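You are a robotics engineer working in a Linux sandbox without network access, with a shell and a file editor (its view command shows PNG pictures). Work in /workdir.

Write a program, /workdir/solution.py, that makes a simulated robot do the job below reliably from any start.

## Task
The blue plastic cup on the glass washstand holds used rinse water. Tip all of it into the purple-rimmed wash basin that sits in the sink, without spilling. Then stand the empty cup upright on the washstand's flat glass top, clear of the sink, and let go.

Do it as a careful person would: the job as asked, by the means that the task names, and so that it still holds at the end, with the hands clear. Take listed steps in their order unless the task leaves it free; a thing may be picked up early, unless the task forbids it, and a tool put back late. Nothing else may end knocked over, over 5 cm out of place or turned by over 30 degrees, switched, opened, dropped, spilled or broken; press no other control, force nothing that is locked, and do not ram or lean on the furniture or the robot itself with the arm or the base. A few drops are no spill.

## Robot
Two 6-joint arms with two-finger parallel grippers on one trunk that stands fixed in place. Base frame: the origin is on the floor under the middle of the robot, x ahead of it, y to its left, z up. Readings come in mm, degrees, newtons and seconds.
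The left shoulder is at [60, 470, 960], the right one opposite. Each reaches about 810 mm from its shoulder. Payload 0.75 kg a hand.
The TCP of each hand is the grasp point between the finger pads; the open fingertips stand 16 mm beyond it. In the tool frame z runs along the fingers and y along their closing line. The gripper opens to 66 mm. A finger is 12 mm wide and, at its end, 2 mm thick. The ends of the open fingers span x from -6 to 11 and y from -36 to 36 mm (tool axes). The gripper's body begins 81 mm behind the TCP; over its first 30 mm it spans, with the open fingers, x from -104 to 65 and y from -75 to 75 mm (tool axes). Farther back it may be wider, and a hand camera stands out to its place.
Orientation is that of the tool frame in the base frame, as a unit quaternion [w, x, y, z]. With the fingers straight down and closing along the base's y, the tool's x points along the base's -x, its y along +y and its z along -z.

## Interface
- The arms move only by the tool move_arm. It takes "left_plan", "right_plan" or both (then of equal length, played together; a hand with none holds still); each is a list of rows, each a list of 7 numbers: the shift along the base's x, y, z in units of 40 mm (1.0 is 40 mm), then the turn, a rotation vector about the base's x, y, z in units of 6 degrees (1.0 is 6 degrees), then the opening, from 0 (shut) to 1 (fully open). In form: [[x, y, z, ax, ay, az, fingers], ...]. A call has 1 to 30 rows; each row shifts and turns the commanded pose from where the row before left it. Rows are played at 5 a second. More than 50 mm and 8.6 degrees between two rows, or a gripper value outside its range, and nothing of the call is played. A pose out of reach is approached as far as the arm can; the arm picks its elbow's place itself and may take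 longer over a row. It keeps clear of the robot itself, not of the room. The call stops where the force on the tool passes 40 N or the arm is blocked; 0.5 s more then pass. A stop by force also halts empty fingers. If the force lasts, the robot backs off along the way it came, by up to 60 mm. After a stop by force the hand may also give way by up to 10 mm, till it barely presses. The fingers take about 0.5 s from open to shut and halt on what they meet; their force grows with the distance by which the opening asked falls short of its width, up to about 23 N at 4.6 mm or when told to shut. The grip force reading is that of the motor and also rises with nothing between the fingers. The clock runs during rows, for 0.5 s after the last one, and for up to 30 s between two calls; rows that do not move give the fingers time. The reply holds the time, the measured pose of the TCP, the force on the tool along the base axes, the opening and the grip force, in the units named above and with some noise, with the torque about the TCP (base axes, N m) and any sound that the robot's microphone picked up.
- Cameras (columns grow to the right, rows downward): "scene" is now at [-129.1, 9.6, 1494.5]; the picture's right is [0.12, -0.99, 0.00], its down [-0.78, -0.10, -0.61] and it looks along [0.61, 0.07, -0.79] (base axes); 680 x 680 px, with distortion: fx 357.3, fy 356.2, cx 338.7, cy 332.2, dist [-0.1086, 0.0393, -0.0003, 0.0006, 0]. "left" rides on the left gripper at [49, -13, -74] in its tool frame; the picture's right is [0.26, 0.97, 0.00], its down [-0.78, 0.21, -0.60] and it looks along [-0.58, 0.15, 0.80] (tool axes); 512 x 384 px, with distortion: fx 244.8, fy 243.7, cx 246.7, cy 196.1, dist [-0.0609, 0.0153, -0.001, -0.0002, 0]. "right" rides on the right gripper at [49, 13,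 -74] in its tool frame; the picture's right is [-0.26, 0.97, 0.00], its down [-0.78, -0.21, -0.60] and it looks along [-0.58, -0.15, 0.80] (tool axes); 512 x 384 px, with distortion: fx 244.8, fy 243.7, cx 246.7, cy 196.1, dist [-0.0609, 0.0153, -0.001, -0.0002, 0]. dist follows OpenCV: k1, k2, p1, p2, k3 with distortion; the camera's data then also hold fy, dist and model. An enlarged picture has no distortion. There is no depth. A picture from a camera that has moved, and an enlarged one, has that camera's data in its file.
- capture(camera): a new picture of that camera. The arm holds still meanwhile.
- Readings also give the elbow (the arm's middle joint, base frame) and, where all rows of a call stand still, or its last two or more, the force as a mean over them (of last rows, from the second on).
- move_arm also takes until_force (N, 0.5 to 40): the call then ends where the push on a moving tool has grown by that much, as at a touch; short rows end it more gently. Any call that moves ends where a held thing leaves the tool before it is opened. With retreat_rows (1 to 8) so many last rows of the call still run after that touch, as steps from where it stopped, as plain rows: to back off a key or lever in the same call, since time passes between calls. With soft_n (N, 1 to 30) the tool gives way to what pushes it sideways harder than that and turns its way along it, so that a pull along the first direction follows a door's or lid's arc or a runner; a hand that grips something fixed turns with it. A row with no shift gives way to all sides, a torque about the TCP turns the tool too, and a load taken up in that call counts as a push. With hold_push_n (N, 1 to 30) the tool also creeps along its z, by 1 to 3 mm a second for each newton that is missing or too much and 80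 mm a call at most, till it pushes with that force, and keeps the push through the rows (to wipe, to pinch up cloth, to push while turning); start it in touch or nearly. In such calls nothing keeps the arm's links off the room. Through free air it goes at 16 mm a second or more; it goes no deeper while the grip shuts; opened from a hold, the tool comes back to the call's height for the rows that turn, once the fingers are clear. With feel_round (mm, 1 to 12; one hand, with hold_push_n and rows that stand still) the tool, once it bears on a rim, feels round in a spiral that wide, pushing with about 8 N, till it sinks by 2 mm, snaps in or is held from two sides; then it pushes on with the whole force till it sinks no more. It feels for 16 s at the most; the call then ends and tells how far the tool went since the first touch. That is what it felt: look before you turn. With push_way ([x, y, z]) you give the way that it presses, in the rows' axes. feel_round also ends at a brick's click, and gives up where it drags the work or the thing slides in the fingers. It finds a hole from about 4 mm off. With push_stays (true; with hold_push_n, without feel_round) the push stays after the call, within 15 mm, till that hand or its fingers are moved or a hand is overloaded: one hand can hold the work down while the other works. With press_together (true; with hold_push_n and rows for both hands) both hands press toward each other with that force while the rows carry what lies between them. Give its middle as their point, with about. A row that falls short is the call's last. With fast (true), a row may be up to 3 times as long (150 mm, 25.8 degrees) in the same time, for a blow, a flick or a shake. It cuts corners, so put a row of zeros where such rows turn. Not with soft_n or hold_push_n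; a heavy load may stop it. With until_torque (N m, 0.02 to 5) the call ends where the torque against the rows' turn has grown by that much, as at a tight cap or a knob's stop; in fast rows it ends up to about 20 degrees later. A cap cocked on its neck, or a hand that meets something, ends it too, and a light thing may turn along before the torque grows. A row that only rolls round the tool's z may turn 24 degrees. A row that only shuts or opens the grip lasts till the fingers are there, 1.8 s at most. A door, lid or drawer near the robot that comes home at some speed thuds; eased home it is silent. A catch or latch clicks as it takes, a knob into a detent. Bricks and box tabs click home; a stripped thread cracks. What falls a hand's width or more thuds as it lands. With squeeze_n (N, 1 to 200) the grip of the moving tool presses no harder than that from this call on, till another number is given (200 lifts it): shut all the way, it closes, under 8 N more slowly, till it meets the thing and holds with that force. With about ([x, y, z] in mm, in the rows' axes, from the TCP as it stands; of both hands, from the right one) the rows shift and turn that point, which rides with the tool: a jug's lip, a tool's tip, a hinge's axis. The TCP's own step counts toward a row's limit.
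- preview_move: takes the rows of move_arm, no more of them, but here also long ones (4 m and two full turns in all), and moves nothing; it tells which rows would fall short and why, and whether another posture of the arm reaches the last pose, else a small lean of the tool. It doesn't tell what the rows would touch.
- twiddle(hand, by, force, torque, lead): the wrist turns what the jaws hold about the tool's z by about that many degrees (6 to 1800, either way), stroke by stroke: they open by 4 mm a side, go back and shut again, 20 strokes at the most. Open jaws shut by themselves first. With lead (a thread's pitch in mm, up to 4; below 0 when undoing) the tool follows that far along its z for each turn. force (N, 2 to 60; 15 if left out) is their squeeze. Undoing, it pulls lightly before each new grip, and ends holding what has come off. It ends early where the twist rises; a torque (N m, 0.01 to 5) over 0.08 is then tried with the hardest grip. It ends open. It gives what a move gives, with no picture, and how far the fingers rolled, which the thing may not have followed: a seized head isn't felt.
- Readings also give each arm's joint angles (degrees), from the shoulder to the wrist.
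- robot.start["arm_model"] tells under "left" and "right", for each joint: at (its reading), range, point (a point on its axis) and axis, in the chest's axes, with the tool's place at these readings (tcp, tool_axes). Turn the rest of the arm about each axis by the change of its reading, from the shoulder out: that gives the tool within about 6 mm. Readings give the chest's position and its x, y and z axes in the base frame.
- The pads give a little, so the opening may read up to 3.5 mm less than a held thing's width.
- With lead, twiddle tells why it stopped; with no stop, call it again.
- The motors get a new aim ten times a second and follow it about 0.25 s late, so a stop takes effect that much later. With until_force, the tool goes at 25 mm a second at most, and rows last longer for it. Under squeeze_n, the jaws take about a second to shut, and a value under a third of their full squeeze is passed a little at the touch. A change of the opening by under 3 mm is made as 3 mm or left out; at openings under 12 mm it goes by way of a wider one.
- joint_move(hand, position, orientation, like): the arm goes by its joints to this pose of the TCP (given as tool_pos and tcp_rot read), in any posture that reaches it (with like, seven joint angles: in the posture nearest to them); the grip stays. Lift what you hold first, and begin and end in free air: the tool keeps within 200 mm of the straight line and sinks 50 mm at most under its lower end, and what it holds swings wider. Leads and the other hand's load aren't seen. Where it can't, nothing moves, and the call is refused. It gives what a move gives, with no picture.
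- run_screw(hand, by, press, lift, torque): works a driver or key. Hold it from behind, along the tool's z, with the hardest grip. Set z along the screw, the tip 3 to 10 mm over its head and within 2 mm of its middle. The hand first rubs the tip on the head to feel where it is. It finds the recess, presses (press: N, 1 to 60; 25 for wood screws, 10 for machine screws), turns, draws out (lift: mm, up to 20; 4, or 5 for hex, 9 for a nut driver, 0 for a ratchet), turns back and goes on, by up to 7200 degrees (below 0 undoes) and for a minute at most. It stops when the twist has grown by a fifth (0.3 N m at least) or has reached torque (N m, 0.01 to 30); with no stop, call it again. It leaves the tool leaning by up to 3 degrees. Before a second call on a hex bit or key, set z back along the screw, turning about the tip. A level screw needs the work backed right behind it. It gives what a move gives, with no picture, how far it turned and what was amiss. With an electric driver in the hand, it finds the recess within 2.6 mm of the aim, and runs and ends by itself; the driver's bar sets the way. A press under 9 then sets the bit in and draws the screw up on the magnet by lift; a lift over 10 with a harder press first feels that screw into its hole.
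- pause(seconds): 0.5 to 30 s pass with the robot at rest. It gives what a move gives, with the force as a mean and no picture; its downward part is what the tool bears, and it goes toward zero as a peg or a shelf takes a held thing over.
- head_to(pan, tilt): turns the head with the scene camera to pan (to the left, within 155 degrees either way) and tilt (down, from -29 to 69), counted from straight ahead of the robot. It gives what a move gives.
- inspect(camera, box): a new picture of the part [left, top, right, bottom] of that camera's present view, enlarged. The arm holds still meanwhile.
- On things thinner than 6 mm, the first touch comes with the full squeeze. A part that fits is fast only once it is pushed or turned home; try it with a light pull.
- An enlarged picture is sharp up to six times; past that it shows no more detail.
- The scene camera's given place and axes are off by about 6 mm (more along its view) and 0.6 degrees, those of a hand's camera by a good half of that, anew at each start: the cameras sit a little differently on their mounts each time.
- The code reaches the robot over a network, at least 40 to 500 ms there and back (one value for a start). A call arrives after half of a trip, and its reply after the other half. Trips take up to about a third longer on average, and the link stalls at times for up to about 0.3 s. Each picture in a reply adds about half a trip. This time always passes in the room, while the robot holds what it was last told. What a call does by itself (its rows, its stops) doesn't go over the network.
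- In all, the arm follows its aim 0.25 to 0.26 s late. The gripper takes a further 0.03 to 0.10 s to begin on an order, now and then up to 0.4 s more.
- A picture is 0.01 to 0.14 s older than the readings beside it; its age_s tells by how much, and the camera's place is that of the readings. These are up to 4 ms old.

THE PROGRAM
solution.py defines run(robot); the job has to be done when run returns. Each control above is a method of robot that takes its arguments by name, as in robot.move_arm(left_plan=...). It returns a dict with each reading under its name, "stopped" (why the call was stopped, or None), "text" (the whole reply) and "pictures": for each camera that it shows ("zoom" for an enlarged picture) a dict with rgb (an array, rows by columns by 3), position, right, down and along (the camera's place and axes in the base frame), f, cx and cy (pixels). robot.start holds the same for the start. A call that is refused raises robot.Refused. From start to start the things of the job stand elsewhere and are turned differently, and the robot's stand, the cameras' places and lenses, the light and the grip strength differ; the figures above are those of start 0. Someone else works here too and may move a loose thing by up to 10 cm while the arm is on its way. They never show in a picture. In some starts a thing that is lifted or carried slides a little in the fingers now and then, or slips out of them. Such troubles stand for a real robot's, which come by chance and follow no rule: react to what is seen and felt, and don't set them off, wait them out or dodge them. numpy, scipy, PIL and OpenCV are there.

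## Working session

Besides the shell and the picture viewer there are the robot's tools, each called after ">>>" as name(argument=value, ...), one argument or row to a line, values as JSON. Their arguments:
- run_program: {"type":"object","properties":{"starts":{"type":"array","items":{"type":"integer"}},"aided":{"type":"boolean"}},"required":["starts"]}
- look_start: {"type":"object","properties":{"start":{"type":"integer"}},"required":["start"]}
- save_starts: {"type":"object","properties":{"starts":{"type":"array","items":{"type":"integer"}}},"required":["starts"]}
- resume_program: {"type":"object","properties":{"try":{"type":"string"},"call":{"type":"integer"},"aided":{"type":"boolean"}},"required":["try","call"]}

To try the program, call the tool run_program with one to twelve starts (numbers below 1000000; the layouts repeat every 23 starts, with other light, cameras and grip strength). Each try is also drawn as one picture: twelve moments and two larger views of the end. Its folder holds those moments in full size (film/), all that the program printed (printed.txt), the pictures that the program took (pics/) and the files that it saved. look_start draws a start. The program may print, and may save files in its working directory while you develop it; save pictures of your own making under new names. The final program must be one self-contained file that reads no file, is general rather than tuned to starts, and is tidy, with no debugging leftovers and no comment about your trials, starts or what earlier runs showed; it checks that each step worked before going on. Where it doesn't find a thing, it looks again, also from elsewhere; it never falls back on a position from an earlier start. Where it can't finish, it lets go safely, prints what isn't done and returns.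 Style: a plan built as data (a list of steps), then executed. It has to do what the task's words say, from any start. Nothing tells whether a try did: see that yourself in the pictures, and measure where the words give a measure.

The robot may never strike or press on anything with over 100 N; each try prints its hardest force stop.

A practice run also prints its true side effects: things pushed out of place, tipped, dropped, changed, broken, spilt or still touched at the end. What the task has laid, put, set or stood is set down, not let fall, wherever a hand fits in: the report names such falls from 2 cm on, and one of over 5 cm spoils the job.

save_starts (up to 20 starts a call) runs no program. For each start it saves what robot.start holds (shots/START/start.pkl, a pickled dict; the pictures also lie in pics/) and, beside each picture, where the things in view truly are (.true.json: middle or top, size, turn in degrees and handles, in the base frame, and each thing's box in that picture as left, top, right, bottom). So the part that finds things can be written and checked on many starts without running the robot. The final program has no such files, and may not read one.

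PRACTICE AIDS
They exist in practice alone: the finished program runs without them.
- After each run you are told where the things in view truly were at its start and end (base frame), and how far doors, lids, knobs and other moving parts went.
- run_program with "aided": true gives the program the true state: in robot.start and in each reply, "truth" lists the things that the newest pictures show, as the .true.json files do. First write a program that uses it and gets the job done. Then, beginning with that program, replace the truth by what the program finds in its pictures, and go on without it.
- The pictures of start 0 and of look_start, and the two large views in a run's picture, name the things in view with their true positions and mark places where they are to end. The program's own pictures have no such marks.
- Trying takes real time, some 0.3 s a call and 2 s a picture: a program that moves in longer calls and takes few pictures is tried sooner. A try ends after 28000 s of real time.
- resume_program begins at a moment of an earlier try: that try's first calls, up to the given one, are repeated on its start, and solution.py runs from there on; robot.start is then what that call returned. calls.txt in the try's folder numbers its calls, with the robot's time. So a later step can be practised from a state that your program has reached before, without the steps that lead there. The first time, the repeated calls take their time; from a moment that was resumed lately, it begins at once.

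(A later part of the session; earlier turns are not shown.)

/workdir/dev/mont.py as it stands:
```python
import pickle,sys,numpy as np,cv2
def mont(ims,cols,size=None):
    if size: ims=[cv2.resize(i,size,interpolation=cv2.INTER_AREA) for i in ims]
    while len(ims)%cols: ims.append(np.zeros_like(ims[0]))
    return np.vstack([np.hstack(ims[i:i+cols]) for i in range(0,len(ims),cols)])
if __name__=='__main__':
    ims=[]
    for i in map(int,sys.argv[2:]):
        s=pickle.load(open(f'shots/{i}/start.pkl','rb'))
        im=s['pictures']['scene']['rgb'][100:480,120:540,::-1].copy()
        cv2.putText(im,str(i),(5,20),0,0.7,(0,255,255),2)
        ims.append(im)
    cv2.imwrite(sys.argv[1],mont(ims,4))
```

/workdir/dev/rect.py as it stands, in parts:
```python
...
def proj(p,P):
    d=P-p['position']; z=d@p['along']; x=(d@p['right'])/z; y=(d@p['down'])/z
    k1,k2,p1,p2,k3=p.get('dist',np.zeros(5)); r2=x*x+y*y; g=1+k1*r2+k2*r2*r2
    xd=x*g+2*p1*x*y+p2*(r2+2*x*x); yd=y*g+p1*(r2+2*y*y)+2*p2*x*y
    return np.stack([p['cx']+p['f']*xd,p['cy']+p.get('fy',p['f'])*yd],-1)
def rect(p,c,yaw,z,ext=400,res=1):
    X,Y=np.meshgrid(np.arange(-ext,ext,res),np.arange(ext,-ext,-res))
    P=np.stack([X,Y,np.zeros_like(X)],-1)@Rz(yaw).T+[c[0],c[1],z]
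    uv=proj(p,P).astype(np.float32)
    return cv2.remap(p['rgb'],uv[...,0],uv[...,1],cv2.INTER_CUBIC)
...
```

View /workdir/out/a.png

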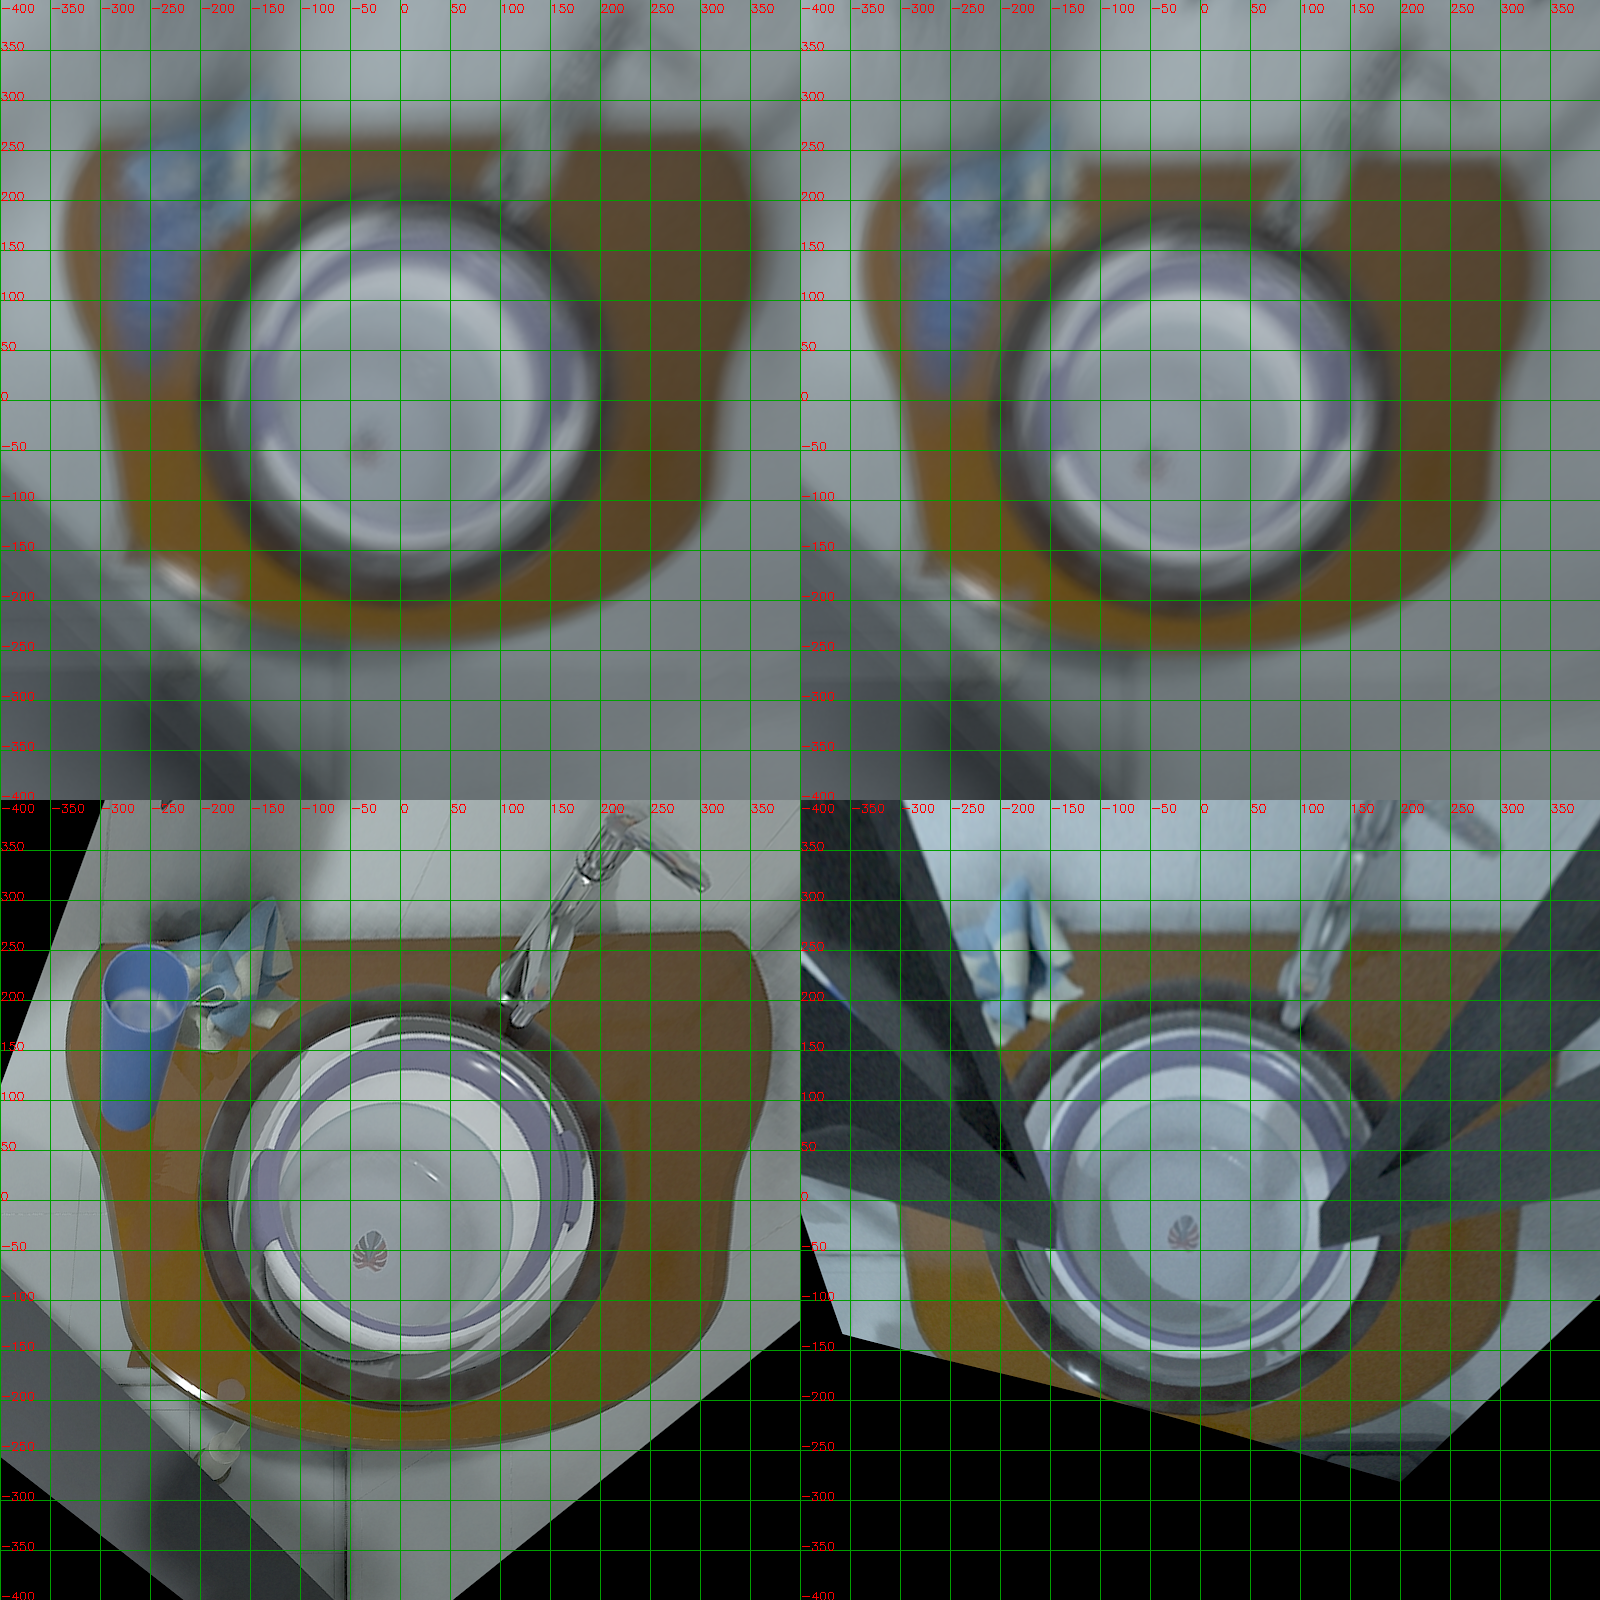

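```bash
cd /workdir; cat > dev/outline.py <<'E'
import sys; sys.path.insert(0,'dev')
from rect import *
from scipy.ndimage import map_coordinates
np.set_printoptions(precision=1,suppress=True,linewidth=200)
W=[];PU=[]
for i in sorted(map(int,os.listdir('shots'))):
    s=pickle.load(open(f'shots/{i}/start.pkl','rb'))
    t={o['name']:o for o in json.load(open(f'shots/{i}/pics/000_scene.true.json'))['things']}
    b=t['purple-rimmed wash basin'];w=t['amber glass washstand']
    p=s['pictures']['scene']; im=p['rgb'].astype(np.float32)
    g=np.median(im[im.sum(2)>np.percentile(im.sum(2),50)],0); 
    r=rect(p,b['centre'],w['yaw'],880,420).astype(np.float32)*g.mean()/g
    wm=(r[...,0]-r[...,2])/(r[...,0]+r[...,2]+12); W.append(wm)
    r=rect(p,b['centre'],w['yaw'],895,420).astype(np.float32)*g.mean()/g
    PU.append((r[...,2]-r[...,1])/(r[...,1]+r[...,2]+12))
    print(i,g,wm[420+100,420-240].round(2),wm[420-150,420+300].round(2),wm[420-330,420].round(2))
M=np.mean([w>0.12 for w in W],0)
cs,hi=cv2.findContours((M>0.5).astype(np.uint8),cv2.RETR_LIST,cv2.CHAIN_APPROX_NONE)
for c in sorted(cs,key=len)[-2:]:
    a=cv2.approxPolyDP(c,2,True)[:,0]; print([(int(x-420),int(420-y)) for x,y in a])
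P=np.mean(PU,0)
cv2.imwrite('out/a.png',np.hstack([M*255,np.clip(P*2000+60,0,255)]).astype(np.uint8))
E
python3 dev/outline.py
```

```text
0 [89. 97. 97.] 0.69 0.43 -0.01
1 [79. 89. 93.] 0.7 0.41 -0.0
2 [41. 46. 51.] 0.63 0.43 -0.01
3 [82. 85. 85.] 0.67 0.4 -0.03
4 [86. 93. 96.] 0.71 0.41 -0.01
5 [71. 75. 74.] 0.62 0.41 -0.01
6 [78. 84. 87.] 0.68 0.41 -0.02
7 [69. 76. 72.] 0.74 0.41 -0.02
8 [79. 87. 92.] 0.72 0.44 -0.01
9 [ 82.  94. 102.] 0.65 0.38 -0.0
10 [75. 85. 92.] 0.6 0.41 -0.0
11 [75. 81. 84.] 0.71 0.42 -0.01
12 [76. 84. 85.] 0.67 0.4 -0.01
13 [74. 84. 92.] 0.67 0.36 -0.01
14 [73. 83. 88.] 0.56 0.38 -0.01
15 [75. 83. 88.] 0.7 0.38 -0.01
16 [82. 86. 88.] 0.68 0.41 -0.01
17 [ 88. 101. 108.] 0.62 0.38 -0.01
18 [73. 80. 80.] 0.69 0.38 -0.02
19 [82. 90. 98.] 0.69 0.44 -0.01
20 [71. 80. 88.] 0.67 0.44 -0.01
21 [72. 82. 88.] 0.68 0.42 0.01
22 [77. 86. 91.] 0.64 0.42 -0.01
23 [74. 86. 94.] 0.68 0.42 -0.0
24 [77. 87. 95.] 0.68 0.41 -0.0
30 [85. 92. 94.] 0.75 0.4 -0.03
46 [82. 88. 87.] 0.69 0.4 -0.02
47 [86. 93. 99.] 0.65 0.39 -0.01
48 [81. 86. 91.] 0.62 0.35 -0.0
49 [77. 84. 89.] 0.66 0.42 -0.01
50 [69. 79. 88.] 0.69 0.32 -0.0
51 [92. 94. 97.] 0.67 0.4 -0.01
52 [84. 88. 90.] 0.67 0.44 -0.01
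53 [69. 76. 78.] 0.69 0.42 -0.03
54 [84. 90. 91.] 0.71 0.4 -0.01
55 [73. 86. 94.] 0.69 0.4 -0.0
56 [71. 78. 78.] 0.58 0.41 -0.01
76 [74. 85. 92.] 0.76 0.41 -0.01
[(-20, -182), (-16, -183)]
[(341, 252), (326, 267), (315, 271), (225, 267), (216, 270), (185, 271), (170, 263), (157, 230), (131, 185), (131, 172), (142, 166), (140, 153), (145, 147), (154, 150), (157, 147), (156, 143), (170, 134), (166, 130), (172, 134), (172, 129), (178, 128), (179, 120), (185, 116), (186, 101), (193, 91), (192, 87), (189, 87), (190, 77), (195, 74), (194, 69), (200, 57), (202, 60), (207, 49), (203, 45), (211, 40), (213, 27), (209, 10), (212, 6), (209, 3), (208, 7), (211, -2), (205, -9), (205, -14), (209, -18), (209, -24), (205, -28), (207, -32), (202, -31), (204, -34), (197, -36), (187, -46), (190, -52), (186, -56), (188, -59), (185, -60), (188, -60), (187, -64), (195, -69), (194, -75), (178, -109), (165, -127), (115, -172), (85, -186), (69, -186), (60, -193), (54, -191), (55, -194), (45, -197), (40, -194), (32, -200), (29, -198), (33, -194), (27, -193), (23, -199), (19, -195), (14, -200), (11, -198), (14, -194), (4, -188), (6, -185), (-14, -180), (-22, -183), (-33, -181), (-33, -185), (-38, -182), (-40, -187), (-44, -184), (-44, -187), (-51, -186), (-55, -190), (-60, -186), (-59, -183), (-67, -180), (-65, -178), (-70, -169), (-80, -164), (-82, -166), (-82, -163), (-93, -155), (-97, -156), (-101, -151), (-99, -149), (-101, -151), (-114, -134), (-144, -109), (-150, -94), (-166, -79), (-165, -76), (-173, -65), (-172, -59), (-175, -62), (-182, -57), (-184, -51), (-186, -52), (-198, -37), (-199, -20), (-184, 3), (-188, 9), (-189, 23), (-193, 29), (-195, 26), (-198, 30), (-199, 45), (-195, 61), (-197, 68), (-181, 106), (-172, 114), (-158, 137), (-137, 161), (-111, 183), (-79, 201), (-28, 217), (28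, 219), (38, 214), (42, 216), (46, 212), (58, 214), (69, 210), (81, 219), (84, 229), (100, 247), (103, 264), (95, 267), (-103, 264), (-109, 261), (-115, 254), (-115, 240), (-121, 225), (-118, 204), (-120, 197), (-133, 184), (-152, 180), (-171, 168), (-181, 157), (-203, 142), (-205, 119), (-217, 86), (-224, 81), (-238, 42), (-250, 33), (-262, 34), (-264, 41), (-276, 54), (-275, 60), (-286, 79), (-283, 101), (-284, 137), (-278, 165), (-280, 175), (-276, 187), (-271, 192), (-275, 200), (-272, 203), (-280, 221), (-280, 231), (-265, 253), (-270, 255), (-268, 260), (-271, 261), (-268, 263), (-294, 264), (-305, 259), (-330, 215), (-336, 182), (-336, 136), (-320, 77), (-298, 24), (-278, -102), (-279, -123), (-273, -144), (-275, -161), (-232, -166), (-200, -185), (-186, -198), (-186, -204), (-180, -210), (-142, -225), (-73, -240), (-26, -244), (62, -241), (131, -228), (184, -210), (241, -177), (289, -138), (305, -115), (314, -86), (325, 23), (350, 88), (359, 134), (360, 173), (356, 208)]
```

View /workdir/out/a.png

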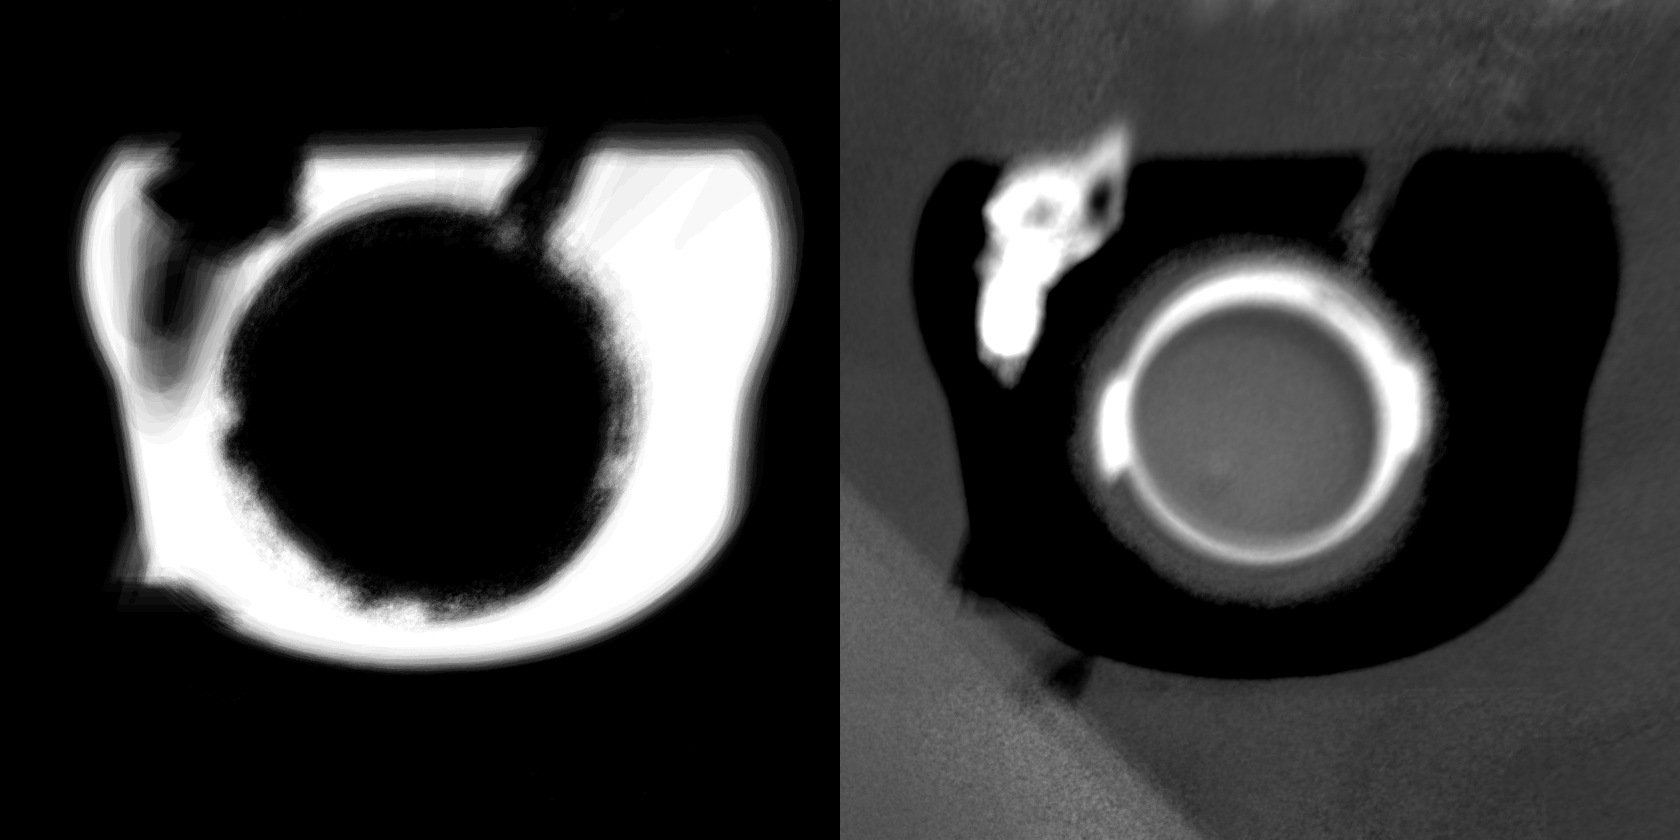

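```bash
mkdir -p /workdir/src; cd /workdir; cat > src/a_head.py <<'E'
"""Empty the blue cup into the wash basin and stand it on the washstand's glass top.

The head camera finds the washstand, the basin and the cup. One hand takes the cup from the side,
low down where it is narrower than the jaws, steered by the hand's own camera. The wrist rolls to
pour, and the cup is set down by touch on the roomiest spot of the glass.
Lengths are in mm, angles in degrees.
"""
from collections import namedtuple

import cv2
import numpy as np
from scipy.ndimage import map_coordinates
from scipy.spatial.transform import Rotation

UP = np.array([0.0, 0.0, 1.0])

# The cup, a tapered tumbler.
CUP_HEIGHT, CUP_FOOT_RADIUS, CUP_RIM_RADIUS = 100.0, 28.5, 36.7

# The washstand, in its own frame: origin in the middle of the sink, y toward the back wall.
GLASS_HEIGHT = 880.0
GLASS_HALF = np.array([(55, -240), (120, -228), (172, -210), (228, -177), (274, -138), (291, -113),
                       (300, -86), (312, 23), (336, 83), (348, 135), (348, 178), (343, 211),
                       (326, 252), (310, 266)], float)
GLASS_OUTLINE = np.vstack([GLASS_HALF, GLASS_HALF[::-1] * (-1, 1)]) + (8, -3)
SINK_RADIUS, SINK_HEIGHT = 212.0, 888.0
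BACK_WALL, SIDE_WALL = 260.0, 365.0
CURTAIN_FRONT, CURTAIN_HEM = 190.0, 1120.0
TAP_MIDDLE, TAP_RADIUS, TAP_HEIGHT = np.array([110.0, 190.0]), 85.0, 1025.0
CLUTTER_HEIGHT = 935.0

# The basin: its purple band, and the whole rim with the handles.
BAND_RADIUS, BAND_HEIGHT = 139.0, 895.0
BASIN_RADIUS, BASIN_HEIGHT = 162.0, 904.0

# The hand, in the tool frame. FINGER is the outline of the open finger on the +y side.
FULL_OPENING = 66.0
FINGER = np.array([(-20.4, 38.3, -40.0), (-1.2, 33.2, 16.0), (8.8, 33.7, 17.1), (19.9, 55.2, -36.0)])


class Setback(Exception):
    """A step found that it did not work."""


# ---------------------------------------------------------------------------------- geometry

def unit(vectors):
    return vectors / np.maximum(np.linalg.norm(vectors, axis=-1, keepdims=True), 1e-9)


def turn(vector):
    """The rotation matrix of a rotation vector in degrees."""
    return Rotation.from_rotvec(vector, degrees=True).as_matrix()


def angle_between(a, b):
    return np.degrees(np.arccos(np.clip((unit(a) * unit(b)).sum(-1), -1, 1)))


def heading(angle):
    """Level unit vectors at these angles from the x axis."""
    angle = np.radians(angle)
    return np.stack([np.cos(angle), np.sin(angle), np.zeros_like(angle)], -1)


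def at_height(flat, height):
    return np.concatenate([flat[..., :2], np.full(flat.shape[:-1] + (1,), height)], -1)


def grid(*axes):
    return np.stack(np.meshgrid(*axes, indexing="ij"), -1)


def between(a, b, shares):
    return a + np.multiply.outer(shares, b - a)

E
cat > src/b_vision.py <<'E'

# ------------------------------------------------------------------------------------ vision

class View:
    """A picture with its camera, placed in the base frame unless a place is given."""

    def __init__(self, picture, place=None):
        self.picture = picture
        self.position, self.axes = place or (
            np.asarray(picture["position"], float),
            np.column_stack([picture[axis] for axis in ("right", "down", "along")]))
        rgb = cv2.GaussianBlur(picture["rgb"].astype(np.float32), (0, 0), 0.8)
        few = rgb[::4, ::4].reshape(-1, 3)
        grey = few[(few.min(1) > 0.7 * few.max(1)) & (few.sum(1) >= np.median(few.sum(1)))]
        white = np.median(grey, 0) + 1 if len(grey) > 50 else np.full(3, 90.0)
        self.rgb = rgb * (90.0 / white).astype(np.float32)
        red, green, blue = cv2.split(cv2.GaussianBlur(self.rgb, (0, 0), 0.8))
        self.amber = (red - blue) / (red + blue + 12)
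        self.blue = np.clip((blue - np.maximum(red, 0.8 * green + 0.2 * red)) / (blue + 12) / 0.35, 0, 1)
        self.purple = np.clip((np.minimum(blue, 1.25 * red) - green) / (blue + green + 12), -0.02, 0.1)

    def pixels(self, points, place=None):
        position, axes = place or (self.position, self.axes)
        seen = (points - position) @ axes
        depth = np.maximum(seen[..., 2], 1.0)
        x, y = np.clip(seen[..., 0] / depth, -3, 3), np.clip(seen[..., 1] / depth, -3, 3)
        k1, k2, p1, p2, k3 = self.picture.get("dist", np.zeros(5))
        r2 = x * x + y * y
        stretch = 1 + r2 * (k1 + r2 * (k2 + r2 * k3))
        x, y = (x * stretch + 2 * p1 * x * y + p2 * (r2 + 2 * x * x),
                y * stretch + 2 * p2 * x * y + p1 * (r2 + 2 * y * y))
        f = self.picture["f"]
        return np.stack([self.picture["cx"] + f * x,
                         self.picture["cy"] + self.picture.get("fy", f) * y], -1)

    def shows(self, pixels):
        return ((pixels > 2) & (pixels < np.array(self.rgb.shape[1::-1]) - 3)).all(-1)


def sample(field, pixels):
    if field.ndim == 3:
        return np.stack([sample(layer, pixels) for layer in np.moveaxis(field, 2, 0)], -1)
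    return map_coordinates(field, [pixels[..., 1], pixels[..., 0]], order=1, mode="nearest")


def outward(pixels, ahead, inside):
    """Normals of an outline in the picture, pointing away from the pixels given as inside."""
    normals = unit(ahead - pixels)[..., ::-1] * (1, -1)
    return normals * np.sign(((pixels - inside) * normals).sum(-1, keepdims=True))


def falling(field):
    """Edge strength along lines of pixels: how fast the field falls on the way out."""
    return lambda lines: -np.gradient(sample(field, lines), axis=1)


def changing(rgb):
    """Edge strength along lines of pixels: how fast the colour changes."""
    return lambda lines: np.linalg.norm(np.gradient(sample(rgb, lines), axis=1), axis=-1)


def fit_outline(outline, guess, spread, passes, visible):
    """Move a model's outline onto the edges of a picture.

    outline(values) gives its pixels and their normals. Each pass is (edge strength, reach in
    pixels). Returns the values, and the shares of the outline that are in view and on an edge.
    """
    values = np.array(guess, float)
    spread = np.asarray(spread, float)
    for strength, reach in passes:
        pixels, normals = outline(values)
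        steps = np.arange(-reach - 0.5, reach + 0.6, 0.5)
        found = strength(pixels[:, None] + steps[:, None] * normals[:, None])
        peak = found[:, 1:-1].argmax(1) + 1
        before, best, after = (found[np.arange(len(peak)), peak + k] for k in (-1, 0, 1))
        bend = np.minimum(before - 2 * best + after, -1e-9)
        offsets = steps[peak] + np.clip(0.25 * (before - after) / bend, -0.25, 0.25)
        seen = visible(pixels)
        if seen.sum() < 8:
            return values, 0.0, 0.0
        trust = seen * np.clip(best / max(np.median(best[seen]), 1e-9), 0, 1)
        slopes = np.column_stack([((outline(values + nudge)[0] - pixels) * normals).sum(1) / 0.01
                                  for nudge in 0.01 * np.diag(spread)])
        change = np.zeros(len(values))
        for tolerance in np.geomspace(reach, max(0.4, reach / 6), 8):
            weights = trust / (tolerance ** 2 + (offsets - slopes @ change) ** 2)
            change = np.linalg.solve(slopes.T @ (weights[:, None] * slopes) + np.eye(len(values)),
                                     slopes.T @ (weights * offsets) - (values - guess) / spread)
        values += change * spread
    return values, seen.mean(), (np.abs(offsets - slopes @ change) < 1.0)[seen].mean()


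class Washstand:
    """The washstand's place in the base frame."""

    def __init__(self, x, y, yaw):
        self.origin, self.axes = np.array([x, y, 0.0]), turn(UP * yaw)

    def to_base(self, flat):
        return self.origin + at_height(flat, GLASS_HEIGHT) @ self.axes.T

    def to_own(self, points):
        return (points - self.origin) @ self.axes


def inside_glass(flat):
    """How far points in the washstand's frame lie inside the glass top's edge."""
    starts, sides = GLASS_OUTLINE, np.roll(GLASS_OUTLINE, -1, 0) - GLASS_OUTLINE
    away = flat[..., None, :2] - starts
    along = np.clip((away * sides).sum(-1) / (sides * sides).sum(-1), 0, 1)
    distances = np.linalg.norm(away - along[..., None] * sides, axis=-1)
    leftward = sides[:, 0] * away[..., 1] - sides[:, 1] * away[..., 0]
    nearest = distances.argmin(-1)[..., None]
    return np.copysign(distances.min(-1), np.take_along_axis(leftward, nearest, -1)[..., 0])


def flat_room(flat):
    """How far points in the washstand's frame lie from both the glass's edge and the sink."""
    return np.minimum(inside_glass(flat), np.linalg.norm(flat[..., :2], axis=-1) - SINK_RADIUS)


def find_washstand(view):
    """Match the shape of the glass top to what is amber at its height."""
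    cell, half = 12.0, 35
    floor = grid(np.arange(-500, 1500, cell), np.arange(-1300, 1300, cell))
    pixels = view.pixels(at_height(floor, GLASS_HEIGHT))
    amber = (np.clip(sample(view.amber, pixels) / 0.3, 0, 1) * view.shows(pixels)).astype(np.float32)
    side = cell * np.arange(-half, half + 1)
    room = flat_room(grid(side, side))
    shape = ((room > 0) * 1.0 - ((room < -10) & (room > -60))).astype(np.float32)
    matches = []
    for yaw in range(-180, 180, 5):
        turned = cv2.warpAffine(shape, cv2.getRotationMatrix2D((half, half), yaw, 1), shape.shape)
        scores = cv2.matchTemplate(amber, turned, cv2.TM_CCORR) / (room > 0).sum()
        i, j = np.unravel_index(scores.argmax(), scores.shape)
        matches.append((scores.max(), *floor[i + half, j + half], yaw))
    score, *guess = max(matches)
    corners = zip(GLASS_OUTLINE, np.roll(GLASS_OUTLINE, -1, 0))
    edge = np.vstack([between(a, b, np.arange(0, 1, 15 / np.linalg.norm(b - a))) for a, b in corners])

    def outline(values):
        stand = Washstand(*values)
        pixels = view.pixels(stand.to_base(edge))
        return pixels, outward(pixels, np.roll(pixels, -1, 0), pixels.mean(0))

    passes = [(falling(np.clip(view.amber, 0, 0.4)), reach) for reach in (10, 6, 4)]
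    values, _, agreed = fit_outline(outline, guess, (20, 20, 4), passes, view.shows)
    return Washstand(*values) if score > 0.4 and agreed > 0.25 else None


def find_basin(view, stand):
    """The middle of the basin: where its purple band fits, in the sink."""
    side = np.arange(-60, 61, 3.0)
    middles = at_height(stand.to_base(grid(side, side).reshape(-1, 2)), BAND_HEIGHT)
    spokes = heading(np.arange(0, 360, 8.0))
    inner, band, outer = (sample(view.purple, view.pixels(middles[:, None] + spokes * radius))
                          for radius in BAND_RADIUS + np.array([-24, 0, 24]))
    scores = (band - (inner + outer) / 2).mean(1)
    return middles[scores.argmax()] if scores.max() > 0.02 else None


def cup_outline(view, foot, axis):
    """Pixels and normals of the cup's silhouette: both sides, the foot and the rim.

    foot may hold many places at once.
    """
    foot, axis = np.asarray(foot)[..., None, :], unit(axis)
    eye = view.position - foot
    rise = (eye * axis).sum(-1, keepdims=True)
    level = eye - rise * axis
    near = unit(level)
    across = np.cross(axis, near)
    taper = (CUP_RIM_RADIUS - CUP_FOOT_RADIUS) / CUP_HEIGHT
    graze = np.arccos(np.clip((CUP_FOOT_RADIUS + taper * rise)
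                              / np.linalg.norm(level, axis=-1, keepdims=True), -0.99, 0.99))
    wall = np.linspace(5, CUP_HEIGHT - 3, 24)[:, None]
    arc = np.linspace(-0.92, 0.92, 16)[:, None]
    front, back = graze * arc, np.pi + (np.pi - graze) * arc
    angles = np.concatenate([graze + 0 * wall, -graze + 0 * wall, np.where(rise > 0, front, back),
                             np.where(rise > CUP_HEIGHT, back, front)], -2)
    heights = np.vstack([wall, wall, 0 * arc + 0.8, 0 * arc + CUP_HEIGHT - 0.3])
    on_wall = (np.arange(len(heights)) < 2 * len(wall))[:, None]

    def project(angle, height):
        spoke = np.cos(angle) * near + np.sin(angle) * across
        return view.pixels(foot + height * axis + (CUP_FOOT_RADIUS + taper * height) * spoke)

    pixels = project(angles, heights)
    ahead = project(angles + 0.01 * ~on_wall, heights + 0.5 * on_wall)
    return pixels, outward(pixels, ahead, view.pixels(foot + axis * CUP_HEIGHT / 2))


def cup_likeness(view, feet, axis, visible):
    """For each place, how much bluer the picture is just inside the cup's outline than outside."""
    pixels, normals = cup_outline(view, feet, axis)
    step = 0.06 * np.linalg.norm(pixels - pixels.mean(-2, keepdims=True), axis=-1).mean(-1)
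    step = (step[..., None, None] + 1.5) * normals
    seen = visible(pixels)
    contrast = sample(view.blue, pixels - step) - sample(view.blue, pixels + step)
    return (contrast * seen).sum(-1) / np.maximum(seen.sum(-1), 0.5 * seen.shape[-1])


def find_cup(view, stand):
    """The foot of the cup where it stands upright on the glass."""
    spots = grid(np.arange(-350, 370, 7.0), np.arange(-250, 260, 7.0)).reshape(-1, 2)
    feet = stand.to_base(spots[flat_room(spots) > -10])
    scores = cup_likeness(view, feet, UP, view.shows)
    passes = [(falling(view.blue), 5), (falling(view.blue), 3), (changing(view.rgb), 2)]
    values, _, agreed = fit_outline(lambda v: cup_outline(view, at_height(v, GLASS_HEIGHT), UP),
                                    feet[scores.argmax(), :2], (10, 10), passes, view.shows)
    return at_height(values, GLASS_HEIGHT) if scores.max() > 0.4 and agreed > 0.4 else None


def find_clutter(view, stand, cup):
    """Points on the glass that something other than the cup covers, such as the rag."""
    spots = grid(np.arange(-350, 370, 5.0), np.arange(-250, 260, 5.0))
    points = stand.to_base(spots)
    pixels = view.pixels(points)
    hidden = np.zeros(view.amber.shape, np.uint8)
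    rim, normals = cup_outline(view, cup, UP)
    cv2.fillConvexPoly(hidden, cv2.convexHull(np.round(rim + 2 * normals).astype(np.int32)), 1)
    covered = (flat_room(spots) > 6) & view.shows(pixels) & (sample(hidden, pixels) == 0)
    covered &= (sample(view.amber, pixels) < 0.2) & (sample(view.rgb, pixels).max(-1) > 35)
    covered = cv2.morphologyEx(covered.astype(np.uint8), cv2.MORPH_OPEN, np.ones((3, 3), np.uint8))
    _, labels, sizes, _ = cv2.connectedComponentsWithStats(covered)
    return points[(labels > 0) & (sizes[labels, cv2.CC_STAT_AREA] >= 60)]


def fingers(opening):
    """The outlines of both fingers in the tool frame."""
    finger = FINGER - (0, (FULL_OPENING - opening) / 2, 0)
    return np.array([finger, finger * (1, -1, 1)])


def find_mount(pictures, nominal):
    """Where the hand's camera truly sits, from its pictures of the open fingers.

    The brightest of several pictures leaves the fingers dark against a light ground.
    """
    view = View(dict(pictures[0], rgb=np.max([p["rgb"] for p in pictures], 0)), nominal)
    dark = -np.log(view.rgb.max(2) + 10)
    edges = [(0, 1, np.linspace(0, 0.96, 24)), (1, 2, np.linspace(0.25, 0.75, 6)),
             (2, 3, np.linspace(0.04, 1, 24))]
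    pair = fingers(FULL_OPENING)
    points, ahead = (np.vstack([between(f[a], f[b], shares + more) for f in pair for a, b, shares in edges])
                     for more in (0, 0.01))
    inside = np.repeat(pair.mean(1), len(points) // 2, 0)

    def place(values):
        return nominal[0] + values[:3], turn(values[3:]) @ nominal[1]

    def outline(values):
        pixels, *others = (view.pixels(p, place(values)) for p in (points, ahead, inside))
        return pixels, outward(pixels, *others)

    side = np.arange(-12, 12.1, 1.2)
    shifts = grid(side, side, side).reshape(-1, 3)
    pixels, step = view.pixels(points - shifts[:, None]), 4 * outline(np.zeros(6))[1]
    scores = np.clip(sample(dark, pixels - step) - sample(dark, pixels + step), -0.6, 0.6).mean(1)
    passes = [(falling(dark), 6), (falling(-view.rgb.max(2)), 3), (falling(-view.rgb.max(2)), 2)]
    values, _, agreed = fit_outline(outline, np.r_[shifts[scores.argmax()], 0, 0, 0],
                                    (3, 3, 3, 0.1, 0.1, 0.1), passes, view.shows)
    return place(values) if agreed > 0.75 else None


Sighting = namedtuple("Sighting", "foot axis")


def sight_cup(view, opening, expected, doubt):
    """The cup in the tool frame, looked for within doubt mm of where it is expected."""
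    hidden = np.zeros(view.amber.shape, np.uint8)
    for finger in fingers(opening):
        longer = np.vstack([finger, finger[[0, 3]] + 0.25 * (finger[[0, 3]] - finger[[1, 2]])])
        hull = cv2.convexHull(np.round(view.pixels(longer)).astype(np.int32))
        cv2.fillConvexPoly(hidden, hull, 1)
        cv2.polylines(hidden, [hull], True, 1, 9)

    def visible(pixels):
        return view.shows(pixels) & (sample(hidden, pixels) == 0)

    foot = expected.foot
    for reach in (doubt, doubt / 5):
        side = np.linspace(-reach, reach, 13)
        feet = foot + grid(side, side, side[::2]).reshape(-1, 3) @ view.axes.T
        foot = feet[cup_likeness(view, feet, expected.axis, visible).argmax()]
    passes = [(falling(view.blue), reach) for reach in (14, 8, 5)]
    passes += [(changing(view.rgb), reach) for reach in (4, 3, 2)]
    values, seen, agreed = fit_outline(lambda v: cup_outline(view, v[:3], v[3:]),
                                       np.r_[foot, expected.axis], (8, 8, 8, 0.05, 0.05, 0.05),
                                       passes, visible)
    found = Sighting(values[:3], unit(values[3:]))
    likeness = cup_likeness(view, found.foot, found.axis, visible)
    note(seen=seen, agreed=agreed, likeness=likeness)
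    return found if seen > 0.4 and agreed > 0.55 and likeness > 0.35 else None

E
cat > dev/tv.py <<'E'
import pickle,json,os,sys,time
src=open('src/a_head.py').read()+open('src/b_vision.py').read()
def note(**k): pass
exec(src)
sys.path.insert(0,'dev'); from mont import mont
np.set_printoptions(precision=1,suppress=True,linewidth=200)
ims=[]
for i in sorted(map(int,os.listdir('shots'))):
    s=pickle.load(open(f'shots/{i}/start.pkl','rb'))
    t={o['name']:o for o in json.load(open(f'shots/{i}/pics/000_scene.true.json'))['things']}
    b=np.array(t['purple-rimmed wash basin']['centre']);w=t['amber glass washstand'];c=np.array(t['plastic cup']['centre'])
    t0=time.time(); v=View(s['pictures']['scene']); st=find_washstand(v)
    if st is None: print(i,'no stand'); continue
    ba=find_basin(v,st); cu=find_cup(v,st)
    if ba is None or cu is None: print(i,'none',ba,cu); continue
    cl=find_clutter(v,st,cu)
    print(i,'stand',(st.origin-b)[:2],round(np.degrees(np.arctan2(st.axes[1,0],st.axes[0,0]))-w['yaw'],1),'basin',(ba-b)[:2],'cup',(cu-c)[:2],'rel',(st.to_own(cu)-(c-b)@turn(UP*w['yaw']))[:2],len(cl),round(time.time()-t0,2))
    im=(255*(s['pictures']['scene']['rgb'][...,::-1]/255.)**.7).astype(np.uint8).copy()
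    im=cv2.resize(im,None,fx=2,fy=2)
    def dots(px,col):
        for a in px: cv2.circle(im,tuple(np.round(a*2+.5).astype(int)),1,col,-1)
    dots(v.pixels(st.to_base(GLASS_OUTLINE)),(0,255,0)); dots(v.pixels(st.to_base(heading(np.arange(0,360,6.))*SINK_RADIUS)),(0,255,0))
    dots(v.pixels(ba+heading(np.arange(0,360,6.))*BAND_RADIUS),(0,255,255)); dots(cup_outline(v,cu,UP)[0],(0,255,255)); dots(v.pixels(cl[::2]),(0,0,255))
    m=v.pixels(st.to_base(np.array([-30,30.]))).astype(int)*2
    ims.append(im[m[1]-220:m[1]+220,m[0]-280:m[0]+280])
cv2.imwrite('out/a.png',mont([ims[k] for k in (0,1,2,5,7,10,13,22,25)],3))
E
python3 dev/tv.py
```

```text
0 stand [  8.  -10.4] 1.0 basin [ 3.6 -6.2] cup [-1.2 -7.4] rel [-6.7  0.8] 485 0.35
1 stand [16.9  2.5] 1.7 basin [12.5  6.7] cup [5.2 4.3] rel [-8.8  1.2] 669 0.28
2 stand [ 5.1 11.3] -0.5 basin [ 5.1 11.3] cup [ 2.9 10.9] rel [-2.  -4.2] 393 0.26
3 stand [20.2 -4.5] 2.7 basin [17.6  6. ] cup [10.5  7.8] rel [-9.9 15. ] 372 0.35
4 stand [18.8 11.9] -0.1 basin [14.6 11.9] cup [13.4  8.6] rel [-1.6 -6.8] 569 0.36
5 stand [ 0.8 11.5] 0.8 basin [-1.3 13.6] cup [-4.7 11.6] rel [-3.7 -0.2] 600 0.31
6 stand [28.7 -1.7] 1.3 basin [26.4  4.6] cup [21.9  6.4] rel [-8.4  7. ] 378 0.26
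7 stand [-6.  -9.8] 0.8 basin [-3.  -3.8] cup [-4.9 -1.2] rel [-7.8  4.6] 536 0.27
8 stand [-8.3  1.5] 0.4 basin [-8.3  5.7] cup [-13.5   3.3] rel [-4.5 -0.7] 530 0.27
9 stand [ 1.2 -2.3] -0.2 basin [-1.  -0.2] cup [-3.  -0.2] rel [-4.7 -2.4] 529 0.29
10 stand [-2.9  4.6] -0.1 basin [-5.   6.7] cup [-5.5  7.8] rel [-4.4 -0.1] 327 0.26
11 stand [-0.1 -6. ] -1.2 basin [-4.4 -5.9] cup [-5.2 -8. ] rel [ -3.4 -10.2] 541 0.29
12 stand [6.3 0.9] -0.6 basin [ 4.1 -1.2] cup [-0.3 -7.4] rel [  1.  -12.9] 733 0.3
13 stand [12.  -8.3] 1.4 basin [ 9.7 -2. ] cup [6.2 0.5] rel [-7.8  8.4] 349 0.29
14 stand [6.9 0.5] 0.7 basin [4.7 2.5] cup [-1.5  1.8] rel [-6.4 -1.6] 675 0.27
15 stand [ 10.  -16.2] -0.0 basin [  7.9 -14.1] cup [  4.3 -14.7] rel [-5.1 -3.1] 562 0.27
16 stand [ 0.2 -5.5] 0.8 basin [-2.  -3.5] cup [-8.2 -4.6] rel [-5.9 -1.8] 531 0.27
17 stand [-0.4 -8.4] 0.5 basin [-2.6 -6.3] cup [-7.4 -8.9] rel [-4.5 -2.9] 710 0.31
18 stand [1.5 1.7] -0.6 basin [-2.7  1.7] cup [-5.  -1.5] rel [-3.  -9.5] 452 0.31
19 stand [ 9.6 -7.1] 1.1 basin [ 5.3 -2.9] cup [ 0.9 -4.9] rel [-6.8  0.2] 587 0.27
20 stand [23.6 -2. ] 3.8 basin [20.7  8.4] cup [5.8 7.6] rel [-12.6  14. ] 456 0.27
21 stand [13.5 -8.6] 0.5 basin [ 9.2 -4.4] cup [ 6.  -6.3] rel [-6.4 -1.4] 516 0.27
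22 stand [17.4 -4. ] 1.2 basin [13.1  0.2] cup [9.5 0.2] rel [-6.2  3. ] 398 0.27
23 stand [2.  2.7] -0.6 basin [2.  2.7] cup [-3.2 -0.5] rel [-2.5 -9. ] 539 0.28
24 stand [-1.5  0.2] 0.7 basin [-5.7  0.1] cup [-12.2  -4.2] rel [-4.3 -7.6] 697 0.36
30 stand [-2.9 -0.7] 1.7 basin [-3.2  8.3] cup [-9.2  6.9] rel [-5.8  1.8] 555 0.27
46 stand [3.2 2.1] 0.2 basin [1.1 4.2] cup [-1.   5.1] rel [-4.6  0.4] 513 0.32
47 stand [-5.5 -6.7] 0.4 basin [-7.6 -4.6] cup [-12.1  -7.5] rel [-4.  -3.6] 679 0.36
48 stand [ 4.3 -5. ] 0.8 basin [2.1 1.3] cup [-0.1  2.7] rel [-7.3  6.2] 387 0.27
49 stand [21.6 -4.3] 1.4 basin [17.2 -0.1] cup [ 8.1 -4.5] rel [-6.8 -3.1] 435 0.31
50 stand [ 9.2 -8.9] 0.5 basin [ 9.2 -4.6] cup [ 3.  -4.7] rel [-6.9  0.7] 574 0.35
51 stand [7.9 1.7] -0.4 basin [5.8 3.8] cup [4.9 1. ] rel [-1.7 -4.2] 605 0.27
52 stand [ 5.7 -5.1] 0.8 basin [ 1.4 -0.9] cup [-3.3 -6. ] rel [-4.6 -3.5] 421 0.32
53 stand [ -1.1 -17. ] 0.2 basin [  1.9 -11. ] cup [ 1.6 -7.6] rel [-9.1  3.7] 527 0.34
54 stand [10.6  1. ] 0.4 basin [6.3 5.2] cup [3.8 2.6] rel [-5.5 -1.9] 539 0.27
55 stand [7.7 5.9] 0.7 basin [5.6 8. ] cup [1.3 8.1] rel [-5.5  0.3] 574 0.31
56 stand [7.1 6.7] 0.6 basin [4.9 8.8] cup [ 2.8 10.3] rel [-4.4  2.1] 338 0.33
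76 stand [  3.1 -11.7] 2.5 basin [ 5.7 -2.5] cup [-3.3 -3. ] rel [-6.   5.2] 530 0.26
```

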